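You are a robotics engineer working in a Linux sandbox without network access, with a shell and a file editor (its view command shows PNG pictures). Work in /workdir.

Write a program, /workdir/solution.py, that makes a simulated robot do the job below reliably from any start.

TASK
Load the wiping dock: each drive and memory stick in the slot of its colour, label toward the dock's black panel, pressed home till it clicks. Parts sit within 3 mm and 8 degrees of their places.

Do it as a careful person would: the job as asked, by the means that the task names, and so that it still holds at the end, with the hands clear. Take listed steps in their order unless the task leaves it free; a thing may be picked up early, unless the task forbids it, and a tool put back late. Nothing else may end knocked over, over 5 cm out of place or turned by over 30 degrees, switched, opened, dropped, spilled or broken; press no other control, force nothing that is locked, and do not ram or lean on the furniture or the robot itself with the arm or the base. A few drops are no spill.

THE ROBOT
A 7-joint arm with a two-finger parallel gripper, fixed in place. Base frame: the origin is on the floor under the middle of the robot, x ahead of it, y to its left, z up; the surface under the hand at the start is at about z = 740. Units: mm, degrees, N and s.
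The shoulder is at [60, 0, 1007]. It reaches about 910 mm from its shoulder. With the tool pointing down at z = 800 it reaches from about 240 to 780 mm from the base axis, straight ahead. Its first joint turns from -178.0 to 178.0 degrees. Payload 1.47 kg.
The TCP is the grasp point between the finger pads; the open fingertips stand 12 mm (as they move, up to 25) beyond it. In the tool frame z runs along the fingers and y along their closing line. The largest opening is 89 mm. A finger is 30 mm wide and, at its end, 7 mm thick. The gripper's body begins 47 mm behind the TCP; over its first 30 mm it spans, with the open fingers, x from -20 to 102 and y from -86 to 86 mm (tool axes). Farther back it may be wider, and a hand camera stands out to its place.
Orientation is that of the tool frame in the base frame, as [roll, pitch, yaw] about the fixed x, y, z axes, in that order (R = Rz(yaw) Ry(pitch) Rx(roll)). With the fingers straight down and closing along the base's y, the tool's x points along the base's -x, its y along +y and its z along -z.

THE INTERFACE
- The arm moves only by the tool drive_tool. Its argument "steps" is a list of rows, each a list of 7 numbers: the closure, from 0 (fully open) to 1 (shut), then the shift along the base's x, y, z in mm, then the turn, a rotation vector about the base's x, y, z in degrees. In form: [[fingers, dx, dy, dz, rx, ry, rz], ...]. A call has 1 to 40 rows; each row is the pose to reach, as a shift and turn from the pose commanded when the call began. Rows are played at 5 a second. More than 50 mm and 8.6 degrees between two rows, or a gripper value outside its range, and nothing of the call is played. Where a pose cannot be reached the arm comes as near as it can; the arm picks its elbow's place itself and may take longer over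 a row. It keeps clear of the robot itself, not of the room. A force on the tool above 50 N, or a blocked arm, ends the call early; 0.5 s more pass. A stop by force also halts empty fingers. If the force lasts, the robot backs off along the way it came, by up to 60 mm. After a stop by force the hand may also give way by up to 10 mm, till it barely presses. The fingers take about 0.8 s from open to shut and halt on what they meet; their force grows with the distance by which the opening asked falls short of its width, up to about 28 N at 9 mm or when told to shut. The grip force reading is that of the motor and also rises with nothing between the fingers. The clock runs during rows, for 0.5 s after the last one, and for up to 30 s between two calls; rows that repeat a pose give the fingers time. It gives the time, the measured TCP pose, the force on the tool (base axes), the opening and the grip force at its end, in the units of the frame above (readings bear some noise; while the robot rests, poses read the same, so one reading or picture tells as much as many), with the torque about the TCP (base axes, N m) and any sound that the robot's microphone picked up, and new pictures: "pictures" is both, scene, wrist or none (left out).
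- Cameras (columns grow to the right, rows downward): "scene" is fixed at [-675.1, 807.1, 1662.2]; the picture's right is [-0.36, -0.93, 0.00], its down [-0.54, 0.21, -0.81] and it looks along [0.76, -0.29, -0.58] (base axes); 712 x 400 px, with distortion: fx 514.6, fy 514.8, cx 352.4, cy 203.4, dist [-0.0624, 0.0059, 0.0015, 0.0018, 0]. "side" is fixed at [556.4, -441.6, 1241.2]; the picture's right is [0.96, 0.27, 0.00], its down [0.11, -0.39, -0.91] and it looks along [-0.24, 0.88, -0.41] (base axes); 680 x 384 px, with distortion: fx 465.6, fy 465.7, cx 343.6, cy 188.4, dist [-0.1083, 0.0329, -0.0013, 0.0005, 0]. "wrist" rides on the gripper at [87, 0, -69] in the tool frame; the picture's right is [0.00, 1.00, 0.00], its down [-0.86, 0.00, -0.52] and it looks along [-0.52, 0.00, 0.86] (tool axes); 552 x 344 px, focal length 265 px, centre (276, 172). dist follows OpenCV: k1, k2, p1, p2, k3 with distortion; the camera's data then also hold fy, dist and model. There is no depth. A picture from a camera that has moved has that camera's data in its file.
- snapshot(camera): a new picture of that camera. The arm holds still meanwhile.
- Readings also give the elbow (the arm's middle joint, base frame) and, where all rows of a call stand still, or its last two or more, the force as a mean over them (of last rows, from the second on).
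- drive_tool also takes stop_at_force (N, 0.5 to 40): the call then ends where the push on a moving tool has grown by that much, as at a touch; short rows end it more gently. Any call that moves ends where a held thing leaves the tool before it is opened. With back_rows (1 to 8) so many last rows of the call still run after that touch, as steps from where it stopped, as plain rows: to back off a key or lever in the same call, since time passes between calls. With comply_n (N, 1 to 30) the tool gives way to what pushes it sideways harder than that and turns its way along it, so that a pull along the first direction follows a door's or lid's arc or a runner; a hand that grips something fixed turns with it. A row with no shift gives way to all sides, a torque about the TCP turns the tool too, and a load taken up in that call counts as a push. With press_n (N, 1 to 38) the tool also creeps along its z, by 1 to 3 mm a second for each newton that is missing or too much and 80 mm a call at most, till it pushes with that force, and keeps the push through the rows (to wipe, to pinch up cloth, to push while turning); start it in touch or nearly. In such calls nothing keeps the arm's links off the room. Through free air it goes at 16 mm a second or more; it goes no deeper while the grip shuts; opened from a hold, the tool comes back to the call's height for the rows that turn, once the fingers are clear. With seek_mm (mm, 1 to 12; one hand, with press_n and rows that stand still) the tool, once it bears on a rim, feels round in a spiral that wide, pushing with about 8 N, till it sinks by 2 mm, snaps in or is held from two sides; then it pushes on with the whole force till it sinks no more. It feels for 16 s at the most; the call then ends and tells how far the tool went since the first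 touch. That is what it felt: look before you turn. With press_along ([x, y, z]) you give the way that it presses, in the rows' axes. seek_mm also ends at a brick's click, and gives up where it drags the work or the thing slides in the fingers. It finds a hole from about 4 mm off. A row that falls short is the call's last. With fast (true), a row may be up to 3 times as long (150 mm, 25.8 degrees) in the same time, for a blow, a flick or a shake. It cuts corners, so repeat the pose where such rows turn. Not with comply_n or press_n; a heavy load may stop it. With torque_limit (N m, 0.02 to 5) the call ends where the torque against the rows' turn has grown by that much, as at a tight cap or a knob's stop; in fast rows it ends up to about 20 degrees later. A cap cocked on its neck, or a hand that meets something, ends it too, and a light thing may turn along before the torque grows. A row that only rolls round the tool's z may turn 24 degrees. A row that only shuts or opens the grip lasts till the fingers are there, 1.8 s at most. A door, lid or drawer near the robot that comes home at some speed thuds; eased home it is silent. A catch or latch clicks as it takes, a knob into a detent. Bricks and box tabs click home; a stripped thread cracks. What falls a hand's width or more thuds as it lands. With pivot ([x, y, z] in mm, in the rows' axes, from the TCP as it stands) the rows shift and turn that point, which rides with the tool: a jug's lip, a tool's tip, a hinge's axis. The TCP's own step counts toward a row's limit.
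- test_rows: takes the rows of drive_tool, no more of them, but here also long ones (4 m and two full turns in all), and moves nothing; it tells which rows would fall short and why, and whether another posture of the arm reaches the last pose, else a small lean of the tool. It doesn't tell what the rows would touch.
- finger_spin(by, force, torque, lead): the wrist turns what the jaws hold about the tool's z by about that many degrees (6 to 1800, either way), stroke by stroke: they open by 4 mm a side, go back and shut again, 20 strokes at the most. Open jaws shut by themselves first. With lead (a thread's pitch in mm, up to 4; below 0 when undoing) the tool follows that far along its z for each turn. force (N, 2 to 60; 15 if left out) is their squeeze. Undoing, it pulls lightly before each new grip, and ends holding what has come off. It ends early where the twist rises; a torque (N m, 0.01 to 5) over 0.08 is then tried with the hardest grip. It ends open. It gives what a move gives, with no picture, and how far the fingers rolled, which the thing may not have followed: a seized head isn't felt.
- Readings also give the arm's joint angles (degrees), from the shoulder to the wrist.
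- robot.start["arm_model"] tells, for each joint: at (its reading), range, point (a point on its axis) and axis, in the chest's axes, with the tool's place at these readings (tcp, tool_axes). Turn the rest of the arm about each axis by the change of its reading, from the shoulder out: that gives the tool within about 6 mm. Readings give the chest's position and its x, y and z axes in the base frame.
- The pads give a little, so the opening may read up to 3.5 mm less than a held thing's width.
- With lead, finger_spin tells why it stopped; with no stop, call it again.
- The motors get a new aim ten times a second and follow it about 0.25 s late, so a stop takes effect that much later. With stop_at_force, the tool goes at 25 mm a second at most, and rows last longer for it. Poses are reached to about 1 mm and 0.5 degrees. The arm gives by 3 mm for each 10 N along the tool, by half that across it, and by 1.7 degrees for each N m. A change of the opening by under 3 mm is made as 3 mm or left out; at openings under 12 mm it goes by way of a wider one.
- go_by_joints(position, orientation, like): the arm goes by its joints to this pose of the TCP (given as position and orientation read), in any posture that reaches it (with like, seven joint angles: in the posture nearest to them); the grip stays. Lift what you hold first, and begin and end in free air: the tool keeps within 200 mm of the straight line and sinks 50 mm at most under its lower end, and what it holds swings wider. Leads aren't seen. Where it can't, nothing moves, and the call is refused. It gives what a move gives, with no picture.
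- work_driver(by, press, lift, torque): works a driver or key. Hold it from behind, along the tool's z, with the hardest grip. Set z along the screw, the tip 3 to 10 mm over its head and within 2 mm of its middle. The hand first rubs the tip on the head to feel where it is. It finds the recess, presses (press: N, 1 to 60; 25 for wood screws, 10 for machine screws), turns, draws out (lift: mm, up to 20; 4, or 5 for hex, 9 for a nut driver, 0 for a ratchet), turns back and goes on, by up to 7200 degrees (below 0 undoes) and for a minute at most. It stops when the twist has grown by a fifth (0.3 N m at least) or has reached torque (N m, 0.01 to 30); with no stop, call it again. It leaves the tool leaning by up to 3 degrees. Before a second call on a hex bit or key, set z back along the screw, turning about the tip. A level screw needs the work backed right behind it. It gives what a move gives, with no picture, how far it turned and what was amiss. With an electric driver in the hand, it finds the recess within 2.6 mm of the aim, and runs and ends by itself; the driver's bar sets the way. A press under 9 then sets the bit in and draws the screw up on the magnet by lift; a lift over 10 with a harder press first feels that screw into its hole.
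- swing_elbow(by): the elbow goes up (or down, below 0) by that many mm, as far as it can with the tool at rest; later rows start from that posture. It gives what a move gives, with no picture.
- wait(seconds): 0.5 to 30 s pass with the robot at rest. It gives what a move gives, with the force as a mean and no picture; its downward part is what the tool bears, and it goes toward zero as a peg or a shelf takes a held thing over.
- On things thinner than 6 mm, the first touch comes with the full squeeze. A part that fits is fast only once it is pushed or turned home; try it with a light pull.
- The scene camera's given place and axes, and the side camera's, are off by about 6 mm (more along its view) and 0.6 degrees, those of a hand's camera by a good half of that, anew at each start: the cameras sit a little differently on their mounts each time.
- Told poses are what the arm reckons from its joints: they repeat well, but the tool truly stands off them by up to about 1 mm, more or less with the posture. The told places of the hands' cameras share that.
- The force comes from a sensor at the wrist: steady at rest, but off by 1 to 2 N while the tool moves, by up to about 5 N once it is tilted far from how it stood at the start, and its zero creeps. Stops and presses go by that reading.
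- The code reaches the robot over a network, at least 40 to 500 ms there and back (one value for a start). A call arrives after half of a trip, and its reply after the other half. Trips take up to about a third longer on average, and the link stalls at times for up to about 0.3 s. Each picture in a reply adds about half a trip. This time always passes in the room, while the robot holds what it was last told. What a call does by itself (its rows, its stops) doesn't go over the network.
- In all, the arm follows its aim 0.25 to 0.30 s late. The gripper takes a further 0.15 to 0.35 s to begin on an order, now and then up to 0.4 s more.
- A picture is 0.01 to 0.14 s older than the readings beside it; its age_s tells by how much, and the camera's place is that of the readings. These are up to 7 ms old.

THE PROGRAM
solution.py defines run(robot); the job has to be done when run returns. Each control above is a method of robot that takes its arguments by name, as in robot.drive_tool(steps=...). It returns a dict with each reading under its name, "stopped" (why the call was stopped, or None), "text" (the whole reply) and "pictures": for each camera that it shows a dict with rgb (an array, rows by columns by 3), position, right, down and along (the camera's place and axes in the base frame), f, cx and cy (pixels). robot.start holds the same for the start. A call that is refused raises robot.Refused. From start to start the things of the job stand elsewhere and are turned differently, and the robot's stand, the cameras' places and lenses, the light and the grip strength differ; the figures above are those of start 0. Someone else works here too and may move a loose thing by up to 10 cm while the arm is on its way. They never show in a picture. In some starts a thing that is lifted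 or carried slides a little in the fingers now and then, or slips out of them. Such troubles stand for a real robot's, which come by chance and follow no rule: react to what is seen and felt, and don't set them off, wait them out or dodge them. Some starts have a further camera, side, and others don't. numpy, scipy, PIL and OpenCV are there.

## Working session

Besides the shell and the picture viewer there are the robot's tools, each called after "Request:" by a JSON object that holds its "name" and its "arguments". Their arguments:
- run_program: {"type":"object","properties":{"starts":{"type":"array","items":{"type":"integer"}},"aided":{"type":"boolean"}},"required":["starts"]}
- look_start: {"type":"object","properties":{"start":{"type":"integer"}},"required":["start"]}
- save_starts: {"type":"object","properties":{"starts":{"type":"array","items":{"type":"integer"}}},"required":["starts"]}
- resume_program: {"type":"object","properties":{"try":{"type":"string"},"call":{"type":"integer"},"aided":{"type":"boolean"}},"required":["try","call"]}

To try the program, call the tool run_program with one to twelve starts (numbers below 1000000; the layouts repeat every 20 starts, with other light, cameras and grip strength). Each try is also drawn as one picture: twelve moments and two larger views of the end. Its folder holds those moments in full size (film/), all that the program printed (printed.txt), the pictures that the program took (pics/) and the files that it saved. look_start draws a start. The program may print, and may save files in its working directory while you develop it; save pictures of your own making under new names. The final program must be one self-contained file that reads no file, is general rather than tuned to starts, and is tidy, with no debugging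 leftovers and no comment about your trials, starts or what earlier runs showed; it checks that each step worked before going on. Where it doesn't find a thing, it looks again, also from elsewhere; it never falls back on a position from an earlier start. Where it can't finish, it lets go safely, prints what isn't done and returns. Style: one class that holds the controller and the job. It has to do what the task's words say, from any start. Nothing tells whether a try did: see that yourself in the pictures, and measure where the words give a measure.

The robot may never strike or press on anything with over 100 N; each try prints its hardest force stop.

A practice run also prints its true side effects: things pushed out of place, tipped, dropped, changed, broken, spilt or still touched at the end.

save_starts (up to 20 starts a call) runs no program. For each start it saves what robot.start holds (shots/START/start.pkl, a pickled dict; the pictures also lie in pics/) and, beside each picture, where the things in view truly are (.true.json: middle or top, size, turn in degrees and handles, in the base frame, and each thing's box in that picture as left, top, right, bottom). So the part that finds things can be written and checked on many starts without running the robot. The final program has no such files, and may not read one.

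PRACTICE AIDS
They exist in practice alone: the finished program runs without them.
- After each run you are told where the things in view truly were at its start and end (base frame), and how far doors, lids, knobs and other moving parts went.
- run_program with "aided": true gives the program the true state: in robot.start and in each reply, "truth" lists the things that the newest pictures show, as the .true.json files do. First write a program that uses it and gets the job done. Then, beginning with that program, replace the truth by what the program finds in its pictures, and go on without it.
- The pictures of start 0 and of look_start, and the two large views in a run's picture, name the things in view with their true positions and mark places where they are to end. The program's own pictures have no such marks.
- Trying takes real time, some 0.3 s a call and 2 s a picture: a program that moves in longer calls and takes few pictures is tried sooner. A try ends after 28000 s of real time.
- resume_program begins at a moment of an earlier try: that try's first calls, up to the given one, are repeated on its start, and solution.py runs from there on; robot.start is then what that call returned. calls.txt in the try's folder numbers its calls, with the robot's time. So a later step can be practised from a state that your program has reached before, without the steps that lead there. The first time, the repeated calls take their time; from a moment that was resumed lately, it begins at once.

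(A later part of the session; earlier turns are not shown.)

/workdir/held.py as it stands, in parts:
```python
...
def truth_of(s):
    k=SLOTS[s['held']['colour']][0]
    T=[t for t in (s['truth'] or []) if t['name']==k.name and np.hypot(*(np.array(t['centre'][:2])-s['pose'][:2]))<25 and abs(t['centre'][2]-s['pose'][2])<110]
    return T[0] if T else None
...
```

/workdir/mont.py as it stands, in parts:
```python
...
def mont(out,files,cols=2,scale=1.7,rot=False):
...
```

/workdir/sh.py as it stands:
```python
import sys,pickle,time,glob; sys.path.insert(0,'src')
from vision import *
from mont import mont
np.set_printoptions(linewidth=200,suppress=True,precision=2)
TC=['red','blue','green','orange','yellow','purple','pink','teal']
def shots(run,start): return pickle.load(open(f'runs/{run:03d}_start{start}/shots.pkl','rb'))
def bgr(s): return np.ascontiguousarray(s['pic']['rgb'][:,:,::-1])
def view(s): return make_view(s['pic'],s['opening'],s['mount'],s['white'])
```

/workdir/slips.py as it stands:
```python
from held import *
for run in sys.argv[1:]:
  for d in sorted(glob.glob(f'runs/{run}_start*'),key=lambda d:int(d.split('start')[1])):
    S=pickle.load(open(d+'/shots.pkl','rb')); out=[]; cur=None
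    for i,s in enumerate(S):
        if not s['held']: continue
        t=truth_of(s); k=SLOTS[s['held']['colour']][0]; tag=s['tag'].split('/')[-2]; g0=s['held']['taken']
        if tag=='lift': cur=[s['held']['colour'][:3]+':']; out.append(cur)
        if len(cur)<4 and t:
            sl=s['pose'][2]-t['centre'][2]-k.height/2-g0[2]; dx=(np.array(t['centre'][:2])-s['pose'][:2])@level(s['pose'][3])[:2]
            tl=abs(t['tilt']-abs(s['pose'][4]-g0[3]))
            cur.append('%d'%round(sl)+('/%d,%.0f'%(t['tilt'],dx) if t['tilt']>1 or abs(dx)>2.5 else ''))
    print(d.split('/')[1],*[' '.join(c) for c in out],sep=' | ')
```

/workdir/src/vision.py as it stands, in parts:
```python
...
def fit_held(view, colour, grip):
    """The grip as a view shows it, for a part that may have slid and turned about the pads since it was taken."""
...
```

View /workdir/pics/a.png

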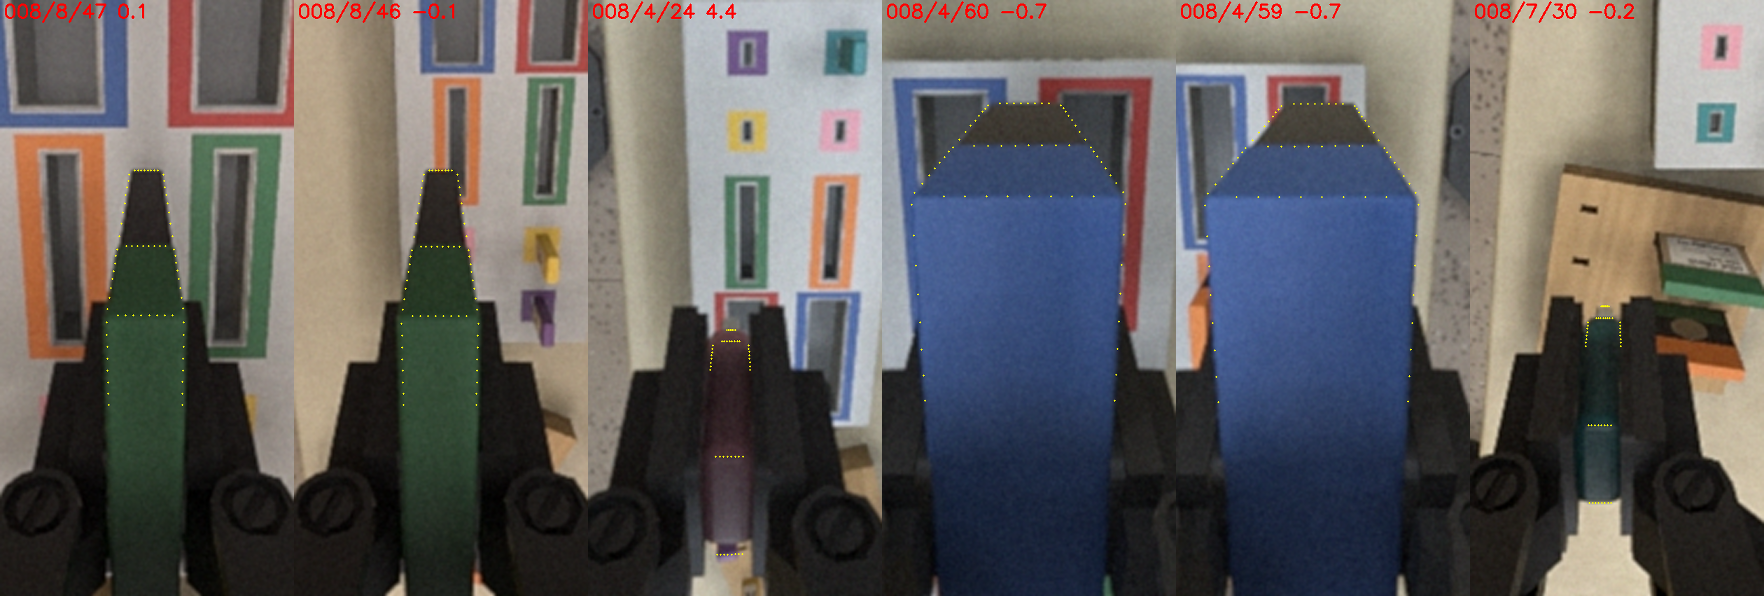

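Request:
{"name": "run_program", "arguments": {"starts": [2,10,11,12,14,15,18,19,13,16], "aided": true}}

```text
start 2: the program ran to its end; ended at 938 s after 518 calls; force stops 0; side effects: none; picture: runs/009_start2/film.png
truly, at the start (base frame, mm): wiping dock middle [348.0, 471.0, 771.0], turned -72.0 degrees; desktop drive middle [137.0, 718.0, 823.0], turned 43.0 degrees; desktop drive middle [185.0, 667.0, 823.0], turned -137.0 degrees; laptop drive middle [570.0, 318.0, 800.0], turned -124.0 degrees; laptop drive middle [620.0, 284.0, 800.0], turned 56.0 degrees; memory stick middle [582.0, 202.0, 786.0], turned -124.0 degrees; memory stick middle [507.0, 252.0, 786.0], turned 56.0 degrees; memory stick middle [619.0, 176.0, 786.0], turned 56.0 degrees; memory stick middle [544.0, 227.0, 786.0], turned -124.0 degrees; drive holder middle [161.0, 693.0, 755.0], turned -47.0 degrees; dock leaflet middle [375.0, 800.0, 873.0], turned -45.0 degrees
truly, at the end (base frame, mm): wiping dock middle [348.0, 471.0, 771.0], turned -72.0 degrees; desktop drive middle [78.0, 791.0, 766.0], turned 32.0 degrees; desktop drive middle [289.0, 551.0, 836.0], turned -72.0 degrees; laptop drive middle [379.0, 473.0, 824.0], turned -71.0 degrees; laptop drive middle [322.0, 454.0, 824.0], turned -72.0 degrees; memory stick middle [402.0, 404.0, 818.0], turned -72.0 degrees; memory stick middle [417.0, 358.0, 818.0], turned -72.0 degrees; memory stick middle [345.0, 385.0, 818.0], turned -72.0 degrees; memory stick middle [360.0, 340.0, 818.0], turned -72.0 degrees; dock leaflet middle [375.0, 800.0, 873.0], turned -45.0 degrees; drive holder middle [161.0, 692.0, 755.0], turned -47.0 degrees
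truly, parts that move: mailer tuck flap turns from 90 (shut) to 0 (open) degrees: -0 at the start, -0 to -0 on the way, -0 at the end
red: it slipped out of the fingers
red: it was not found
red: it was not found
red: it was not found
Not done: red desktop drive
t 938.0 calls 518

start 10: the program ran to its end; ended at 692 s after 476 calls; force stops 0; side effects: none; picture: runs/009_start10/film.png
truly, at the start (base frame, mm): wiping dock middle [393.0, 495.0, 771.0], turned -47.0 degrees; desktop drive middle [115.0, 722.0, 823.0], turned 72.0 degrees; desktop drive middle [182.0, 701.0, 823.0], turned -108.0 degrees; laptop drive middle [596.0, 340.0, 800.0], turned -131.0 degrees; laptop drive middle [641.0, 300.0, 800.0], turned 49.0 degrees; memory stick middle [594.0, 222.0, 786.0], turned -131.0 degrees; memory stick middle [525.0, 281.0, 786.0], turned 49.0 degrees; memory stick middle [628.0, 193.0, 786.0], turned 49.0 degrees; memory stick middle [560.0, 252.0, 786.0], turned -131.0 degrees; stick holder middle [614.0, 284.0, 755.0], turned -41.0 degrees
truly, at the end (base frame, mm): wiping dock middle [393.0, 495.0, 771.0], turned -47.0 degrees; desktop drive middle [351.0, 585.0, 836.0], turned -48.0 degrees; desktop drive middle [307.0, 544.0, 836.0], turned -47.0 degrees; laptop drive middle [421.0, 509.0, 824.0], turned -47.0 degrees; laptop drive middle [377.0, 468.0, 824.0], turned -48.0 degrees; memory stick middle [469.0, 456.0, 818.0], turned -47.0 degrees; memory stick middle [502.0, 421.0, 818.0], turned -48.0 degrees; memory stick middle [425.0, 416.0, 818.0], turned -48.0 degrees; memory stick middle [458.0, 380.0, 818.0], turned -47.0 degrees; dock leaflet middle [380.0, 816.0, 873.0], turned -51.0 degrees; drive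 holder middle [149.0, 711.0, 755.0], turned -18.0 degrees
truly, parts that move: mailer tuck flap turns from 90 (shut) to 0 (open) degrees: -0 at the start, -0 to -0 on the way, -0 at the end
All eight parts clicked home.
t 692.1 calls 476

start 11: the program ran to its end; ended at 856 s after 566 calls; force stops 0; side effects: none; picture: runs/009_start11/film.png
truly, at the start (base frame, mm): wiping dock middle [390.0, 490.0, 771.0], turned -41.0 degrees; desktop drive middle [162.0, 746.0, 823.0], turned 48.0 degrees; desktop drive middle [214.0, 699.0, 823.0], turned -132.0 degrees; laptop drive middle [571.0, 289.0, 800.0], turned -146.0 degrees; laptop drive middle [605.0, 240.0, 800.0], turned 34.0 degrees; memory stick middle [539.0, 177.0, 786.0], turned -146.0 degrees; memory stick middle [488.0, 251.0, 786.0], turned 34.0 degrees; memory stick middle [564.0, 140.0, 786.0], turned 34.0 degrees; memory stick middle [513.0, 214.0, 786.0], turned -146.0 degrees; stick holder middle [574.0, 231.0, 755.0], turned -56.0 degrees; mailer leaflet middle [685.0, 487.0, 873.0], turned 135.0 degrees
truly, at the end (base frame, mm): wiping dock middle [390.0, 490.0, 771.0], turned -41.0 degrees; desktop drive middle [337.0, 575.0, 836.0], turned -41.0 degrees; desktop drive middle [298.0, 529.0, 836.0], turned -41.0 degrees; laptop drive middle [416.0, 508.0, 824.0], turned -41.0 degrees; laptop drive middle [377.0, 462.0, 824.0], turned -41.0 degrees; memory stick middle [470.0, 461.0, 818.0], turned -41.0 degrees; memory stick middle [506.0, 430.0, 818.0], turned -40.0 degrees; memory stick middle [431.0, 415.0, 818.0], turned -41.0 degrees; memory stick middle [468.0, 384.0, 818.0], turned -41.0 degrees; dock leaflet middle [374.0, 806.0, 873.0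], turned -47.0 degrees; drive holder middle [188.0, 721.0, 755.0], turned -42.0 degrees
truly, parts that move: mailer tuck flap turns from 90 (shut) to 0 (open) degrees: -0 at the start, -0 to -0 on the way, -0 at the end
green: it did not come out of its holder
red: the hand was stopped on its way
All eight parts clicked home.
t 856.4 calls 566

start 12: the program ran to its end; ended at 788 s after 458 calls; force stops 0; side effects: none; picture: runs/009_start12/film.png
truly, at the start (base frame, mm): wiping dock middle [312.0, 394.0, 771.0], turned 135.0 degrees; desktop drive middle [106.0, 626.0, 823.0], turned 26.0 degrees; desktop drive middle [137.0, 563.0, 823.0], turned -154.0 degrees; laptop drive middle [497.0, 239.0, 800.0], turned -133.0 degrees; laptop drive middle [541.0, 199.0, 800.0], turned 47.0 degrees; memory stick middle [490.0, 122.0, 786.0], turned -133.0 degrees; memory stick middle [424.0, 184.0, 786.0], turned 47.0 degrees; memory stick middle [523.0, 92.0, 786.0], turned 47.0 degrees; memory stick middle [457.0, 153.0, 786.0], turned -133.0 degrees; drive holder middle [122.0, 595.0, 755.0], turned -64.0 degrees; dock leaflet middle [297.0, 727.0, 873.0], turned -50.0 degrees
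truly, at the end (base frame, mm): wiping dock middle [312.0, 394.0, 771.0], turned 135.0 degrees; desktop drive middle [357.0, 305.0, 836.0], turned 135.0 degrees; desktop drive middle [400.0, 347.0, 836.0], turned 135.0 degrees; laptop drive middle [285.0, 378.0, 824.0], turned 135.0 degrees; laptop drive middle [328.0, 421.0, 824.0], turned 135.0 degrees; memory stick middle [234.0, 430.0, 818.0], turned 135.0 degrees; memory stick middle [201.0, 464.0, 818.0], turned 135.0 degrees; memory stick middle [277.0, 472.0, 818.0], turned 135.0 degrees; memory stick middle [243.0, 506.0, 818.0], turned 135.0 degrees; stick holder middle [512.0, 184.0, 755.0], turned -43.0 degrees; mailer leaflet middle [615.0, 417.0, 873.0], turned 135.0 degrees
truly, parts that move: mailer tuck flap turns from 90 (shut) to 0 (open) degrees: -0 at the start, -0 to -0 on the way, -0 at the end
blue: it did not come out of its holder
All eight parts clicked home.
t 787.7 calls 458

start 14: the program ran to its end; ended at 976 s after 606 calls; force stops 0; side effects: none; picture: runs/009_start14/film.png
truly, at the start (base frame, mm): wiping dock middle [349.0, 348.0, 771.0], turned -46.0 degrees; desktop drive middle [154.0, 618.0, 823.0], turned 47.0 degrees; desktop drive middle [206.0, 570.0, 823.0], turned -133.0 degrees; laptop drive middle [546.0, 141.0, 800.0], turned -118.0 degrees; laptop drive middle [598.0, 113.0, 800.0], turned 62.0 degrees; memory stick middle [569.0, 26.0, 786.0], turned -118.0 degrees; memory stick middle [490.0, 69.0, 786.0], turned 62.0 degrees; memory stick middle [609.0, 5.0, 786.0], turned 62.0 degrees; memory stick middle [529.0, 48.0, 786.0], turned -118.0 degrees; stick holder middle [575.0, 91.0, 755.0], turned -28.0 degrees; mailer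 leaflet middle [685.0, 346.0, 873.0], turned 135.0 degrees
truly, at the end (base frame, mm): wiping dock middle [349.0, 348.0, 771.0], turned -46.0 degrees; desktop drive middle [304.0, 437.0, 836.0], turned -46.0 degrees; desktop drive middle [261.0, 395.0, 836.0], turned -46.0 degrees; laptop drive middle [376.0, 363.0, 824.0], turned -46.0 degrees; laptop drive middle [333.0, 321.0, 824.0], turned -46.0 degrees; memory stick middle [482.0, 159.0, 744.0], turned -73.0 degrees; memory stick middle [459.0, 277.0, 818.0], turned -46.0 degrees; memory stick middle [383.0, 270.0, 818.0], turned -46.0 degrees; memory stick middle [417.0, 235.0, 818.0], turned -46.0 degrees; drive holder middle [180.0, 593.0, 755.0], turned -43.0 degrees; dock leaflet middle [389.0, 685.0, 873.0], turned -51.0 degrees
truly, parts that move: mailer tuck flap turns from 90 (shut) to 0 (open) degrees: -0 at the start, -0 to -0 on the way, -0 at the end
yellow: it slipped out of the fingers
yellow: it was not found
yellow: it was not found
yellow: it was not found
Not done: yellow memory stick
t 975.8 calls 606

start 15: the program ran to its end; ended at 658 s after 433 calls; force stops 0; side effects: none; picture: runs/009_start15/film.png
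truly, at the start (base frame, mm): wiping dock middle [331.0, 368.0, 771.0], turned -51.0 degrees; desktop drive middle [112.0, 622.0, 823.0], turned 44.0 degrees; desktop drive middle [160.0, 571.0, 823.0], turned -136.0 degrees; laptop drive middle [567.0, 195.0, 800.0], turned -149.0 degrees; laptop drive middle [598.0, 144.0, 800.0], turned 31.0 degrees; memory stick middle [529.0, 84.0, 786.0], turned -149.0 degrees; memory stick middle [482.0, 162.0, 786.0], turned 31.0 degrees; memory stick middle [552.0, 46.0, 786.0], turned 31.0 degrees; memory stick middle [506.0, 123.0, 786.0], turned -149.0 degrees; drive holder middle [136.0, 597.0, 755.0], turned -46.0 degrees; dock leaflet middle [317.0, 673.0, 873.0], turned -45.0 degrees
truly, at the end (base frame, mm): wiping dock middle [331.0, 368.0, 771.0], turned -51.0 degrees; desktop drive middle [295.0, 461.0, 836.0], turned -51.0 degrees; desktop drive middle [248.0, 423.0, 836.0], turned -51.0 degrees; laptop drive middle [359.0, 381.0, 824.0], turned -51.0 degrees; laptop drive middle [313.0, 343.0, 824.0], turned -51.0 degrees; memory stick middle [405.0, 324.0, 818.0], turned -51.0 degrees; memory stick middle [435.0, 287.0, 818.0], turned -52.0 degrees; memory stick middle [358.0, 287.0, 818.0], turned -51.0 degrees; memory stick middle [388.0, 249.0, 818.0], turned -52.0 degrees; dock leaflet middle [317.0, 673.0, 873.0], turned -45.0 degrees; drive holder middle [136.0, 597.0, 755.0], turned -46.0 degrees
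truly, parts that move: mailer tuck flap turns from 90 (shut) to 0 (open) degrees: -0 at the start, -0 to -0 on the way, -0 at the end
All eight parts clicked home.
t 658.4 calls 433

start 18: the program ran to its end; ended at 1127 s after 711 calls; force stops 0; side effects: none; picture: runs/009_start18/film.png
truly, at the start (base frame, mm): wiping dock middle [336.0, 468.0, 771.0], turned -48.0 degrees; desktop drive middle [109.0, 727.0, 823.0], turned 31.0 degrees; desktop drive middle [144.0, 667.0, 823.0], turned -149.0 degrees; laptop drive middle [549.0, 279.0, 800.0], turned -127.0 degrees; laptop drive middle [597.0, 243.0, 800.0], turned 53.0 degrees; memory stick middle [555.0, 162.0, 786.0], turned -127.0 degrees; memory stick middle [483.0, 216.0, 786.0], turned 53.0 degrees; memory stick middle [591.0, 135.0, 786.0], turned 53.0 degrees; memory stick middle [519.0, 189.0, 786.0], turned -127.0 degrees; stick holder middle [571.0, 225.0, 755.0], turned -37.0 degrees
truly, at the end (base frame, mm): wiping dock middle [336.0, 468.0, 771.0], turned -48.0 degrees; desktop drive middle [109.0, 727.0, 823.0], turned 31.0 degrees; desktop drive middle [250.0, 520.0, 836.0], turned -48.0 degrees; laptop drive middle [364.0, 482.0, 824.0], turned -48.0 degrees; laptop drive middle [319.0, 443.0, 824.0], turned -48.0 degrees; memory stick middle [411.0, 429.0, 818.0], turned -48.0 degrees; memory stick middle [443.0, 393.0, 818.0], turned -48.0 degrees; memory stick middle [366.0, 389.0, 818.0], turned -49.0 degrees; memory stick middle [398.0, 353.0, 818.0], turned -49.0 degrees; dock leaflet middle [349.0, 781.0, 873.0], turned -51.0 degrees; drive holder middle [127.0, 697.0, 755.0], turned -59.0 degrees
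truly, parts that move: mailer tuck flap turns from 90 (shut) to 0 (open) degrees: -0 at the start, -0 to -0 on the way, -0 at the end; mailer right lid wing turns from 90 (shut) to 0 (open) degrees: 0 at the start, 0 to 0 on the way, 0 at the end
red: it was not found
red: it was not found
red: it was not found
red: it was not found
Not done: red desktop drive
t 1126.8 calls 711

start 19: the program ran to its end; ended at 717 s after 460 calls; force stops 0; side effects: none; picture: runs/009_start19/film.png
truly, at the start (base frame, mm): wiping dock middle [331.0, 535.0, 771.0], turned 146.0 degrees; desktop drive middle [117.0, 738.0, 823.0], turned 55.0 degrees; desktop drive middle [174.0, 697.0, 823.0], turned -125.0 degrees; laptop drive middle [597.0, 375.0, 800.0], turned -144.0 degrees; laptop drive middle [632.0, 326.0, 800.0], turned 36.0 degrees; memory stick middle [568.0, 261.0, 786.0], turned -144.0 degrees; memory stick middle [515.0, 334.0, 786.0], turned 36.0 degrees; memory stick middle [594.0, 225.0, 786.0], turned 36.0 degrees; memory stick middle [541.0, 298.0, 786.0], turned -144.0 degrees; drive holder middle [146.0, 717.0, 755.0], turned -35.0 degrees
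truly, at the end (base frame, mm): wiping dock middle [331.0, 535.0, 771.0], turned 146.0 degrees; desktop drive middle [393.0, 457.0, 836.0], turned 146.0 degrees; desktop drive middle [427.0, 506.0, 836.0], turned 145.0 degrees; laptop drive middle [308.0, 515.0, 824.0], turned 146.0 degrees; laptop drive middle [342.0, 565.0, 824.0], turned 146.0 degrees; memory stick middle [248.0, 556.0, 818.0], turned 145.0 degrees; memory stick middle [209.0, 583.0, 818.0], turned 145.0 degrees; memory stick middle [283.0, 605.0, 818.0], turned 145.0 degrees; memory stick middle [242.0, 633.0, 818.0], turned 146.0 degrees; mailer leaflet middle [685.0, 558.0, 873.0], turned 135.0 degrees; stick holder middle [602.0, 316.0, 755.0], turned -54.0 degrees
truly, parts that move: mailer tuck flap turns from 90 (shut) to 0 (open) degrees: -0 at the start, -0 to -0 on the way, -0 at the end
All eight parts clicked home.
t 717.0 calls 460

start 13: the program ran to its end; ended at 956 s after 611 calls; force stops 0; side effects: none; picture: runs/009_start13/film.png
truly, at the start (base frame, mm): wiping dock middle [280.0, 455.0, 771.0], turned -59.0 degrees; desktop drive middle [37.0, 739.0, 823.0], turned 80.0 degrees; desktop drive middle [106.0, 727.0, 823.0], turned -100.0 degrees; laptop drive middle [539.0, 303.0, 800.0], turned -149.0 degrees; laptop drive middle [570.0, 251.0, 800.0], turned 31.0 degrees; memory stick middle [501.0, 192.0, 786.0], turned -149.0 degrees; memory stick middle [454.0, 269.0, 786.0], turned 31.0 degrees; memory stick middle [524.0, 153.0, 786.0], turned 31.0 degrees; memory stick middle [477.0, 231.0, 786.0], turned -149.0 degrees; stick holder middle [539.0, 244.0, 755.0], turned -59.0 degrees
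truly, at the end (base frame, mm): wiping dock middle [280.0, 455.0, 771.0], turned -59.0 degrees; desktop drive middle [36.0, 740.0, 823.0], turned 80.0 degrees; desktop drive middle [206.0, 522.0, 836.0], turned -59.0 degrees; laptop drive middle [310.0, 464.0, 824.0], turned -59.0 degrees; laptop drive middle [258.0, 433.0, 824.0], turned -59.0 degrees; memory stick middle [347.0, 402.0, 818.0], turned -59.0 degrees; memory stick middle [371.0, 361.0, 818.0], turned -59.0 degrees; memory stick middle [295.0, 371.0, 818.0], turned -60.0 degrees; memory stick middle [319.0, 330.0, 818.0], turned -59.0 degrees; dock leaflet middle [303.0, 814.0, 873.0], turned -48.0 degrees; drive holder middle [71.0, 733.0, 755.0], turned -10.0 degrees
truly, parts that move: mailer tuck flap turns from 90 (shut) to 0 (open) degrees: -0 at the start, -0 to -0 on the way, -0 at the end
red: it did not come out of its holder
red: the dock is no longer where it was
red: the dock is no longer where it was
red: the dock is no longer where it was
Not done: red desktop drive
t 955.8 calls 611

start 16: the program ran to its end; ended at 724 s after 466 calls; force stops 0; side effects: none; picture: runs/009_start16/film.png
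truly, at the start (base frame, mm): wiping dock middle [290.0, 467.0, 771.0], turned 127.0 degrees; desktop drive middle [96.0, 740.0, 823.0], turned 30.0 degrees; desktop drive middle [131.0, 680.0, 823.0], turned -150.0 degrees; laptop drive middle [516.0, 295.0, 800.0], turned -145.0 degrees; laptop drive middle [551.0, 246.0, 800.0], turned 35.0 degrees; memory stick middle [486.0, 182.0, 786.0], turned -145.0 degrees; memory stick middle [434.0, 255.0, 786.0], turned 35.0 degrees; memory stick middle [512.0, 145.0, 786.0], turned 35.0 degrees; memory stick middle [460.0, 218.0, 786.0], turned -145.0 degrees; drive holder middle [113.0, 710.0, 755.0], turned -60.0 degrees; dock leaflet middle [340.0, 764.0, 873.0], turned -45.0 degrees
truly, at the end (base frame, mm): wiping dock middle [290.0, 467.0, 771.0], turned 127.0 degrees; desktop drive middle [324.0, 373.0, 836.0], turned 127.0 degrees; desktop drive middle [371.0, 410.0, 836.0], turned 127.0 degrees; laptop drive middle [261.0, 455.0, 824.0], turned 128.0 degrees; laptop drive middle [309.0, 492.0, 824.0], turned 127.0 degrees; memory stick middle [217.0, 512.0, 818.0], turned 128.0 degrees; memory stick middle [188.0, 550.0, 818.0], turned 127.0 degrees; memory stick middle [265.0, 549.0, 818.0], turned 127.0 degrees; memory stick middle [236.0, 587.0, 818.0], turned 128.0 degrees; stick holder middle [521.0, 236.0, 755.0], turned -54.0 degrees; mailer leaflet middle [650.0, 452.0, 873.0], turned 135.0 degrees
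truly, parts that move: mailer tuck flap turns from 90 (shut) to 0 (open) degrees: -0 at the start, -0 to -0 on the way, -0 at the end
red: it did not come out of its holder
All eight parts clicked home.
t 724.2 calls 466
```

```bash
cd /workdir && cat > tr.sh <<'E'
#!/bin/sh
# tr.sh run start pattern before after : log lines round the first match
f=runs/$1_start$2/log.txt; n=$(grep -n -m1 "$3" $f | cut -d: -f1)
sed -n "$((n-$4)),$((n+$5))p" $f | sed 's/work\///; s/_load2\///; s/np.float[0-9]*//g; s/np.int64//g; s/array//g; s/, / /g; s/\.0\b//g; s/ T \[[^]]*\]//; s/ J \[[^]]*\]//; s/.mount.: ([^)]*)//; s/  */ /g' | cut -c1-${6:-170}
E
chmod +x tr.sh; python slips.py 009; echo; ./tr.sh 009 2 "TROUBLE red" 8 0; echo; ./tr.sh 009 14 "TROUBLE yel" 8 0; echo; ./tr.sh 009 11 "TROUBLE red" 7 2; echo; ./tr.sh 009 13 "TROUBLE red the dock" 5 0; echo; ./tr.sh 009 18 "===== red" 0 22 | grep -v move
```

```text
009_start2 | pur: 0 2 2/3,-0 | yel: 0 2 2 | tea: 0 0 0/3,0 | pin: 0 2 2/2,0 | gre: 0/0,3 0/0,3 0/0,3 | ora: 1 0 0 | red: -1 | blu: 0 1 1
009_start10 | pur: 1 0 0 | yel: 1 2 1 | tea: 1 0 0 | pin: 1 1 0 | gre: 1 1 1 | ora: 1 1 1 | red: 0 1 0 | blu: 0 1 1
009_start11 | pur: 0 0 0/2,1 | yel: 1 1 1 | tea: -1 2 2 | pin: 0 0 0 | gre: 18 | gre: 0 -1 0 | ora: 0 3/2,0 3 | red: -1 8/2,2 8 | red: 0 0 0 | blu: 16 17 17
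009_start12 | tea: 0 0 0/3,0 | pin: -1 2 2/2,1 | pur: -1 0 -1 | yel: -1 0 -1 | ora: 1 1 3/2,2 | gre: 0 3 4 | blu: 20 | blu: 1 1 1 | red: 0 1 1
009_start13 | pur: 0 -1 -2/2,-0 | yel: 0 0 0 | tea: 0 -1 -1 | pin: -1 -1 -1/3,-0 | gre: 0 2 2 | ora: 0 0 0 | red: 23/0,-3 | red: -2 -1 -1 | red: -1 4/2,-1 5/0,-3 | red: 0 -1 -1 | blu: 0 2 2/0,-3
009_start14 | pur: 0 4 3 | yel: 1 | tea: 0 3 4 | pin: 0 1 1 | gre: 0 0 1 | ora: 1 1 1 | red: 1 1 7 | blu: 0 0 0
009_start15 | pur: -1 0 0/2,0 | yel: 0 0 -1 | tea: 1 0 0 | pin: 0 -1 0/3,-0 | gre: 0 0 0 | ora: 0 0 0 | red: 0 0 0 | blu: -1 0 0
009_start16 | tea: 1 1 1 | pin: 0 0 0 | pur: 0 0 1 | yel: 1 2 2 | ora: 0 0 1 | gre: 1 1 1 | blu: 1 0 6 | red: 23 | red: 1 0 0
009_start18 | pur: 0 -1 0/2,1 | yel: 0 0 0 | tea: 0 1 1 | pin: 0 0 0 | gre: 12 20/4,-1 21/1,-3 | ora: 0 1 1 | blu: 0 1 0
009_start19 | tea: 0 0 0 | pin: 1 0 1 | pur: -1 -1 -1 | yel: 0 0 0 | ora: 1 1 1 | gre: 1 0 1 | blu: 0 0 0 | red: 0 0 0

343 SNAP 57 pick 
344 607.6 pick/move 2 [135.4 716.7 931.9] [179.7 -10 42.8] F [0.2 0.6 0.1] op 45.6 0.1 
345 610.9 pick/move 11 [136.8 718.4 876.3] [-179.9 -10.4 43.2] F [0.4 0.6 0.2] op 45.6 0 
346 613 pick/set_opening 3 [136.6 718.4 876.2] [-179.9 -10.4 43.2] F [0.5 0.7 0.3] op 25.9 27.6 
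347 615.4 lift/move 7 [136.7 718.4 910.3] [-179.8 -9.8 43.2] F [0.3 0.5 -4.3] op 25.9 28.3 
348 SNAP 58 lift/measure_grip [([137 718 859] 43 1 [785 933])]
 > fit_held ['red'] {'grip': ([ -0.06 0.1 -21.54 10.58]) 'bias': (0.28) 'score': (0.8214602)} 0.7s
349 618.4 lift/move 8 [93.7 677.7 1040.3] [179.8 -9.6 43.2] F [0.3 0.6 -0.5] op 0 22.8 stopped in row 5: the held thing left the tool; the commanded pose is now the measu
TROUBLE red it slipped out of the fingers

86 150.6 pick/move 2 [568.4 24.9 850.3] [180 -14 60.2] F [-0.3 -0.4 0.1] op 28.1 0.1 
87 153.2 pick/move 9 [569.5 26.2 804.4] [180 -14 60.8] F [-0.2 -0.4 0.1] op 28.1 0.1 
88 155.1 pick/set_opening 3 [569.5 26.2 804.4] [180 -14 60.8] F [-0.3 -0.5 0.1] op 9.2 27.9 
89 157 lift/move 6 [569.6 26.1 831.6] [179.9 -14 60.3] F [-0.3 0 -0.3] op 9.2 28.1 
90 SNAP 22 lift/measure_grip [([569 26 813] -119 0 [785 841])]
 > fit_held ['yellow'] {'grip': ([ 0.04 0.2 -10.74 9.11]) 'bias': (-0.25) 'score': (0.86623174)} 0.3s
91 160.1 lift/move 10 [569.3 26.2 1085.7] [179.9 -14 60.3] F [-0.3 -0.4 0] op 9.2 28.1 
92 162.9 carry/move 17 [434.5 242.3 1085.1] [-179.9 -13.9 120.9] F [-0.6 0.5 0.1] op 0 22.7 stopped in row 12: the held thing left the tool; the commanded pose is now the
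TROUBLE yellow it slipped out of the fingers

401 632.1 insert/enter/ease_off 1 [335.5 575.8 928.7] [-179.8 -26.9 -40.4] F [-2.2 2.7 -2] op 26 28 
402 633.2 insert/enter/move 2 [336.6 576.6 947.9] [179.9 -26.8 -40.3] F [-1.6 2.8 -4.4] op 26 27.8 
403 635.4 insert/move 7 [316.8 550.7 952.6] [179.9 -27.6 -40.6] F [0 0.8 -4.5] op 26 27.6 
404 SNAP 71 insert/measure_grip [([324 545 894] -40 9 [813 974])]
 > fit_held ['red'] {'grip': ([ -1.16 -0.09 -20.11 26.83]) 'bias': (0.02) 'score': (0.7420287)} 0.6s
 > fit_dock [] {'pose': ([390.38 488.74 802.11 -40.46]) 'support': (63) 'in_view': (84)} 0.1s
405 638.5 insert/enter/move 7 [329.7 565.9 948.9] [177.7 -27.5 -40.3] F [-0.2 -0.2 -4.9] op 26 27.5 stopped in row 7: the force on the tool changed by as much as was aske
TROUBLE red the hand was stopped on its way
406 639.6 recover/move 2 [327.7 564.7 949.2] [179.2 -27.7 -41.1] F [-2.8 -2.5 -4.4] op 26 28.3 
407 640.7 recover/move 2 [328.1 564.5 962.2] [179.5 -27.4 -41.6] F [-4.3 -4 -5.6] op 26 28.2 

370 580.3 carry/move 20 [152.7 562.4 1085.1] [179.6 -14 -23.1] F [0.3 -0.4 -4.7] op 26.1 27.8 
371 583.2 carry/move 11 [196.2 517.7 1084.5] [-179.9 -13.8 -59.5] F [0 -0.3 -4.6] op 26.1 28.5 
372 SNAP 65 carry/measure_grip [([196 518 1033] -59 0 [960 1107])]
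 > fit_held ['red'] {'grip': ([ 0.43 0.37 -22.59 14.17]) 'bias': (0.26) 'score': (0.76738715)} 0.4s
 > fit_dock [] {'pose': ([281.18 456.66 801.57 -59.27]) 'support': (52) 'in_view': (101)} 0.1s
TROUBLE red the dock is no longer where it was

===== red
310 524.8 pick/set_opening 3 [317.9 441.7 1084.8] [179.8 -15.1 -48.4] F [-0.3 0 0.9] op 45.6 0 
 > find_standing ['red'] None 0.0s
 > find_standing ['red'] {'pose': ([108.29 726.16 897.39 30.84]) 'share': (0.88) 'fill': (0.87) 'quality': (0.77)} 0.4s
312 SNAP 53 pick/locate 
314 SNAP 54 pick/locate 
 > find_standing ['red'] {'pose': ([108.38 725.97 897.39 30.59]) 'share': (0.99) 'fill': (0.93) 'quality': (0.92)} 0.2s
 > label_evidence ['red'] 0.10382144 0.0s
316 SNAP 55 pick/locate 
318 SNAP 56 pick/locate 
 > find_standing ['red'] {'pose': ([108.3 726.28 897.39 30.75]) 'share': (0.99) 'fill': (0.93) 'quality': (0.92)} 0.2s
 > label_evidence ['red'] 0.099787064 0.0s
320 SNAP 57 pick/locate 
322 SNAP 58 pick/locate 
 > find_standing ['red'] {'pose': ([108.29 726.01 897.39 30.71]) 'share': (1) 'fill': (0.93) 'quality': (0.93)} 0.3s
 > label_evidence ['red'] 0.08756684 0.0s
```

```bash
cd /workdir && grep "fit_held\|SNAP.*measure" runs/009_start11/log.txt | tail -22 | head -14 | sed 's/work\/_load2\///; s/np.float[0-9]*//g; s/array//g; s/\.0\b//g;s/  */ /g' | cut -c1-110; python - <<'E'
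from held import *
S=shots(9,18); ims=[bgr(S[53]),bgr(S[54])]
S=shots(9,11)
for i in (67,68,71):
    s=S[i]; v=view(s); f=fit_held(v,'red',s['held']['taken']); im=bgr(s).copy()
    for p in f.pixels.reshape(-1,2): cv2.circle(im,tuple(p.round().astype(int)),1,(0,255,255),-1)
    ims.append(im); print(i,s['tag'],s['held']['taken'],s['pose'])
ims.append(bgr(shots(9,13)[65]))
mont('pics/a.png',ims,3,1.0)
E
```

```text
388 SNAP 70 insert/measure_grip [([316, 551, 899], -40, 0, [826, 973])]
 > fit_held ['red'] {'grip': ([ -0.99, -0.19, -20.78, 27.22]), 'bias': (0.03), 'score': (0.7041002)} 1.1s
404 SNAP 71 insert/measure_grip [([324, 545, 894], -40, 9, [813, 974])]
 > fit_held ['red'] {'grip': ([ -1.16, -0.09, -20.11, 26.83]), 'bias': (0.02), 'score': (0.7420287)} 0.6s
412 SNAP 72 work/recover/put_back/measure_grip [([151, 733, 1021], 48, 8, [941, 1101])]
 > fit_held ['red'] {'grip': ([ -0.75, 0.13, -12.23, 19.26]), 'bias': (0.22), 'score': (0.7355683)} 0.7s
415 SNAP 73 work/recover/put_back/measure_grip [([161, 745, 865], 47, 1, [791, 939])]
 > fit_held ['red'] {'grip': ([-0.6 , -0.17, -9.73, 19.08]), 'bias': (0.24), 'score': (0.737607)} 0.5s
453 SNAP 78 lift/measure_grip [([162, 745, 858], 47, 1, [785, 932])]
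 > fit_held ['red'] {'grip': ([ -0.92, -0.44, -22.19, 19.88]), 'bias': (0.23), 'score': (0.6987432)} 0.6s
456 SNAP 79 carry/measure_grip [([291, 520, 1033], -41, 0, [959, 1106])]
 > fit_held ['red'] {'grip': ([ -0.86, -0.49, -21.98, 20.08]), 'bias': (0.17), 'score': (0.64771104)} 0.8s
461 SNAP 80 insert/measure_grip [([316, 550, 900], -41, 1, [826, 974])]
 > fit_held ['red'] {'grip': ([ -0.81, -0.48, -24.75, 24.93]), 'bias': (-0), 'score': (0.67917347)} 0.8sTraceback (most recent call last):
  File "<stdin>", line 5, in <module>
TypeError: 'NoneType' object is not subscriptable
```

View /workdir/pics/a.png

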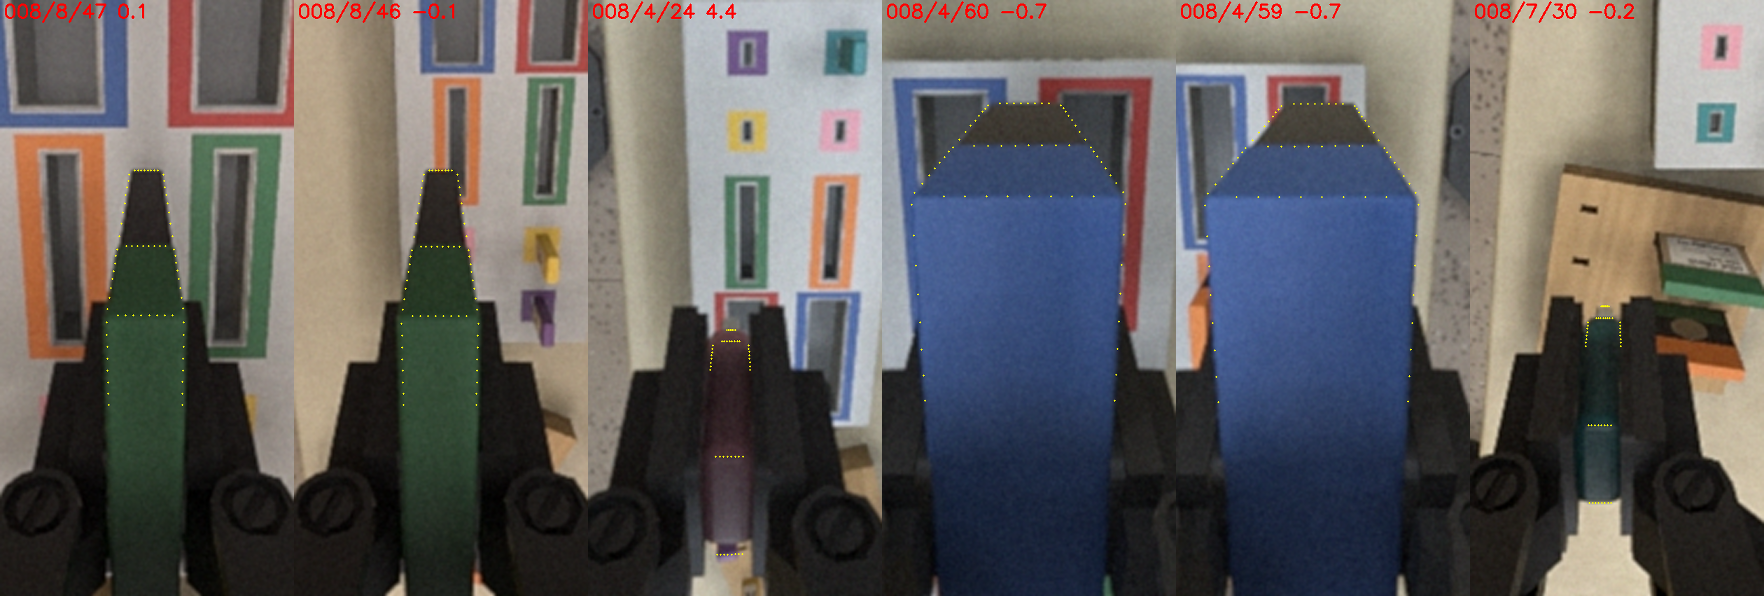

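```bash
cd /workdir && python - <<'E'
from held import *
S=shots(9,18); ims=[bgr(S[53]),bgr(S[54])]
S=shots(9,11)
for i in (68,69,70,71):
    s=S[i]; v=view(s); f=fit_held(v,'red',s['held']['taken']); im=bgr(s).copy()
    for p in f.pixels.reshape(-1,2): cv2.circle(im,tuple(p.round().astype(int)),1,(0,255,255),-1)
    ims.append(im); t=truth_of(s); print(i,s['tag'][-22:],s['held']['taken'],s['pose'],f.grip,t and (t['centre'],t['tilt']))
mont('pics/a.png',ims,3,1.0)
E
```

```text
68 oad2/lift/measure_grip [  0.   0. -21.  20.] [161.6 745.  911.6  47.7  20.2] [ -1.85  -0.31 -23.36  19.74] ([163.0, 747.0, 860.0], 1)
69 ad2/carry/measure_grip [  0.   0. -21.  20.] [ 291.8   520.1  1085.1   -40.53   19.9 ] [ -0.9   -0.32 -14.6   18.36] ([293.0, 519.0, 1025.0], 2)
70 d2/insert/measure_grip [  0.   0. -21.  20.] [316.1  551.3  959.4  -40.49  18.1 ] [ -0.99  -0.19 -20.78  27.22] ([316.0, 551.0, 899.0], 0)
71 d2/insert/measure_grip [  0.   0. -21.  20.] [316.8  550.7  952.6  -40.65  27.6 ] [ -1.16  -0.09 -20.11  26.83] ([324.0, 545.0, 894.0], 9)
```

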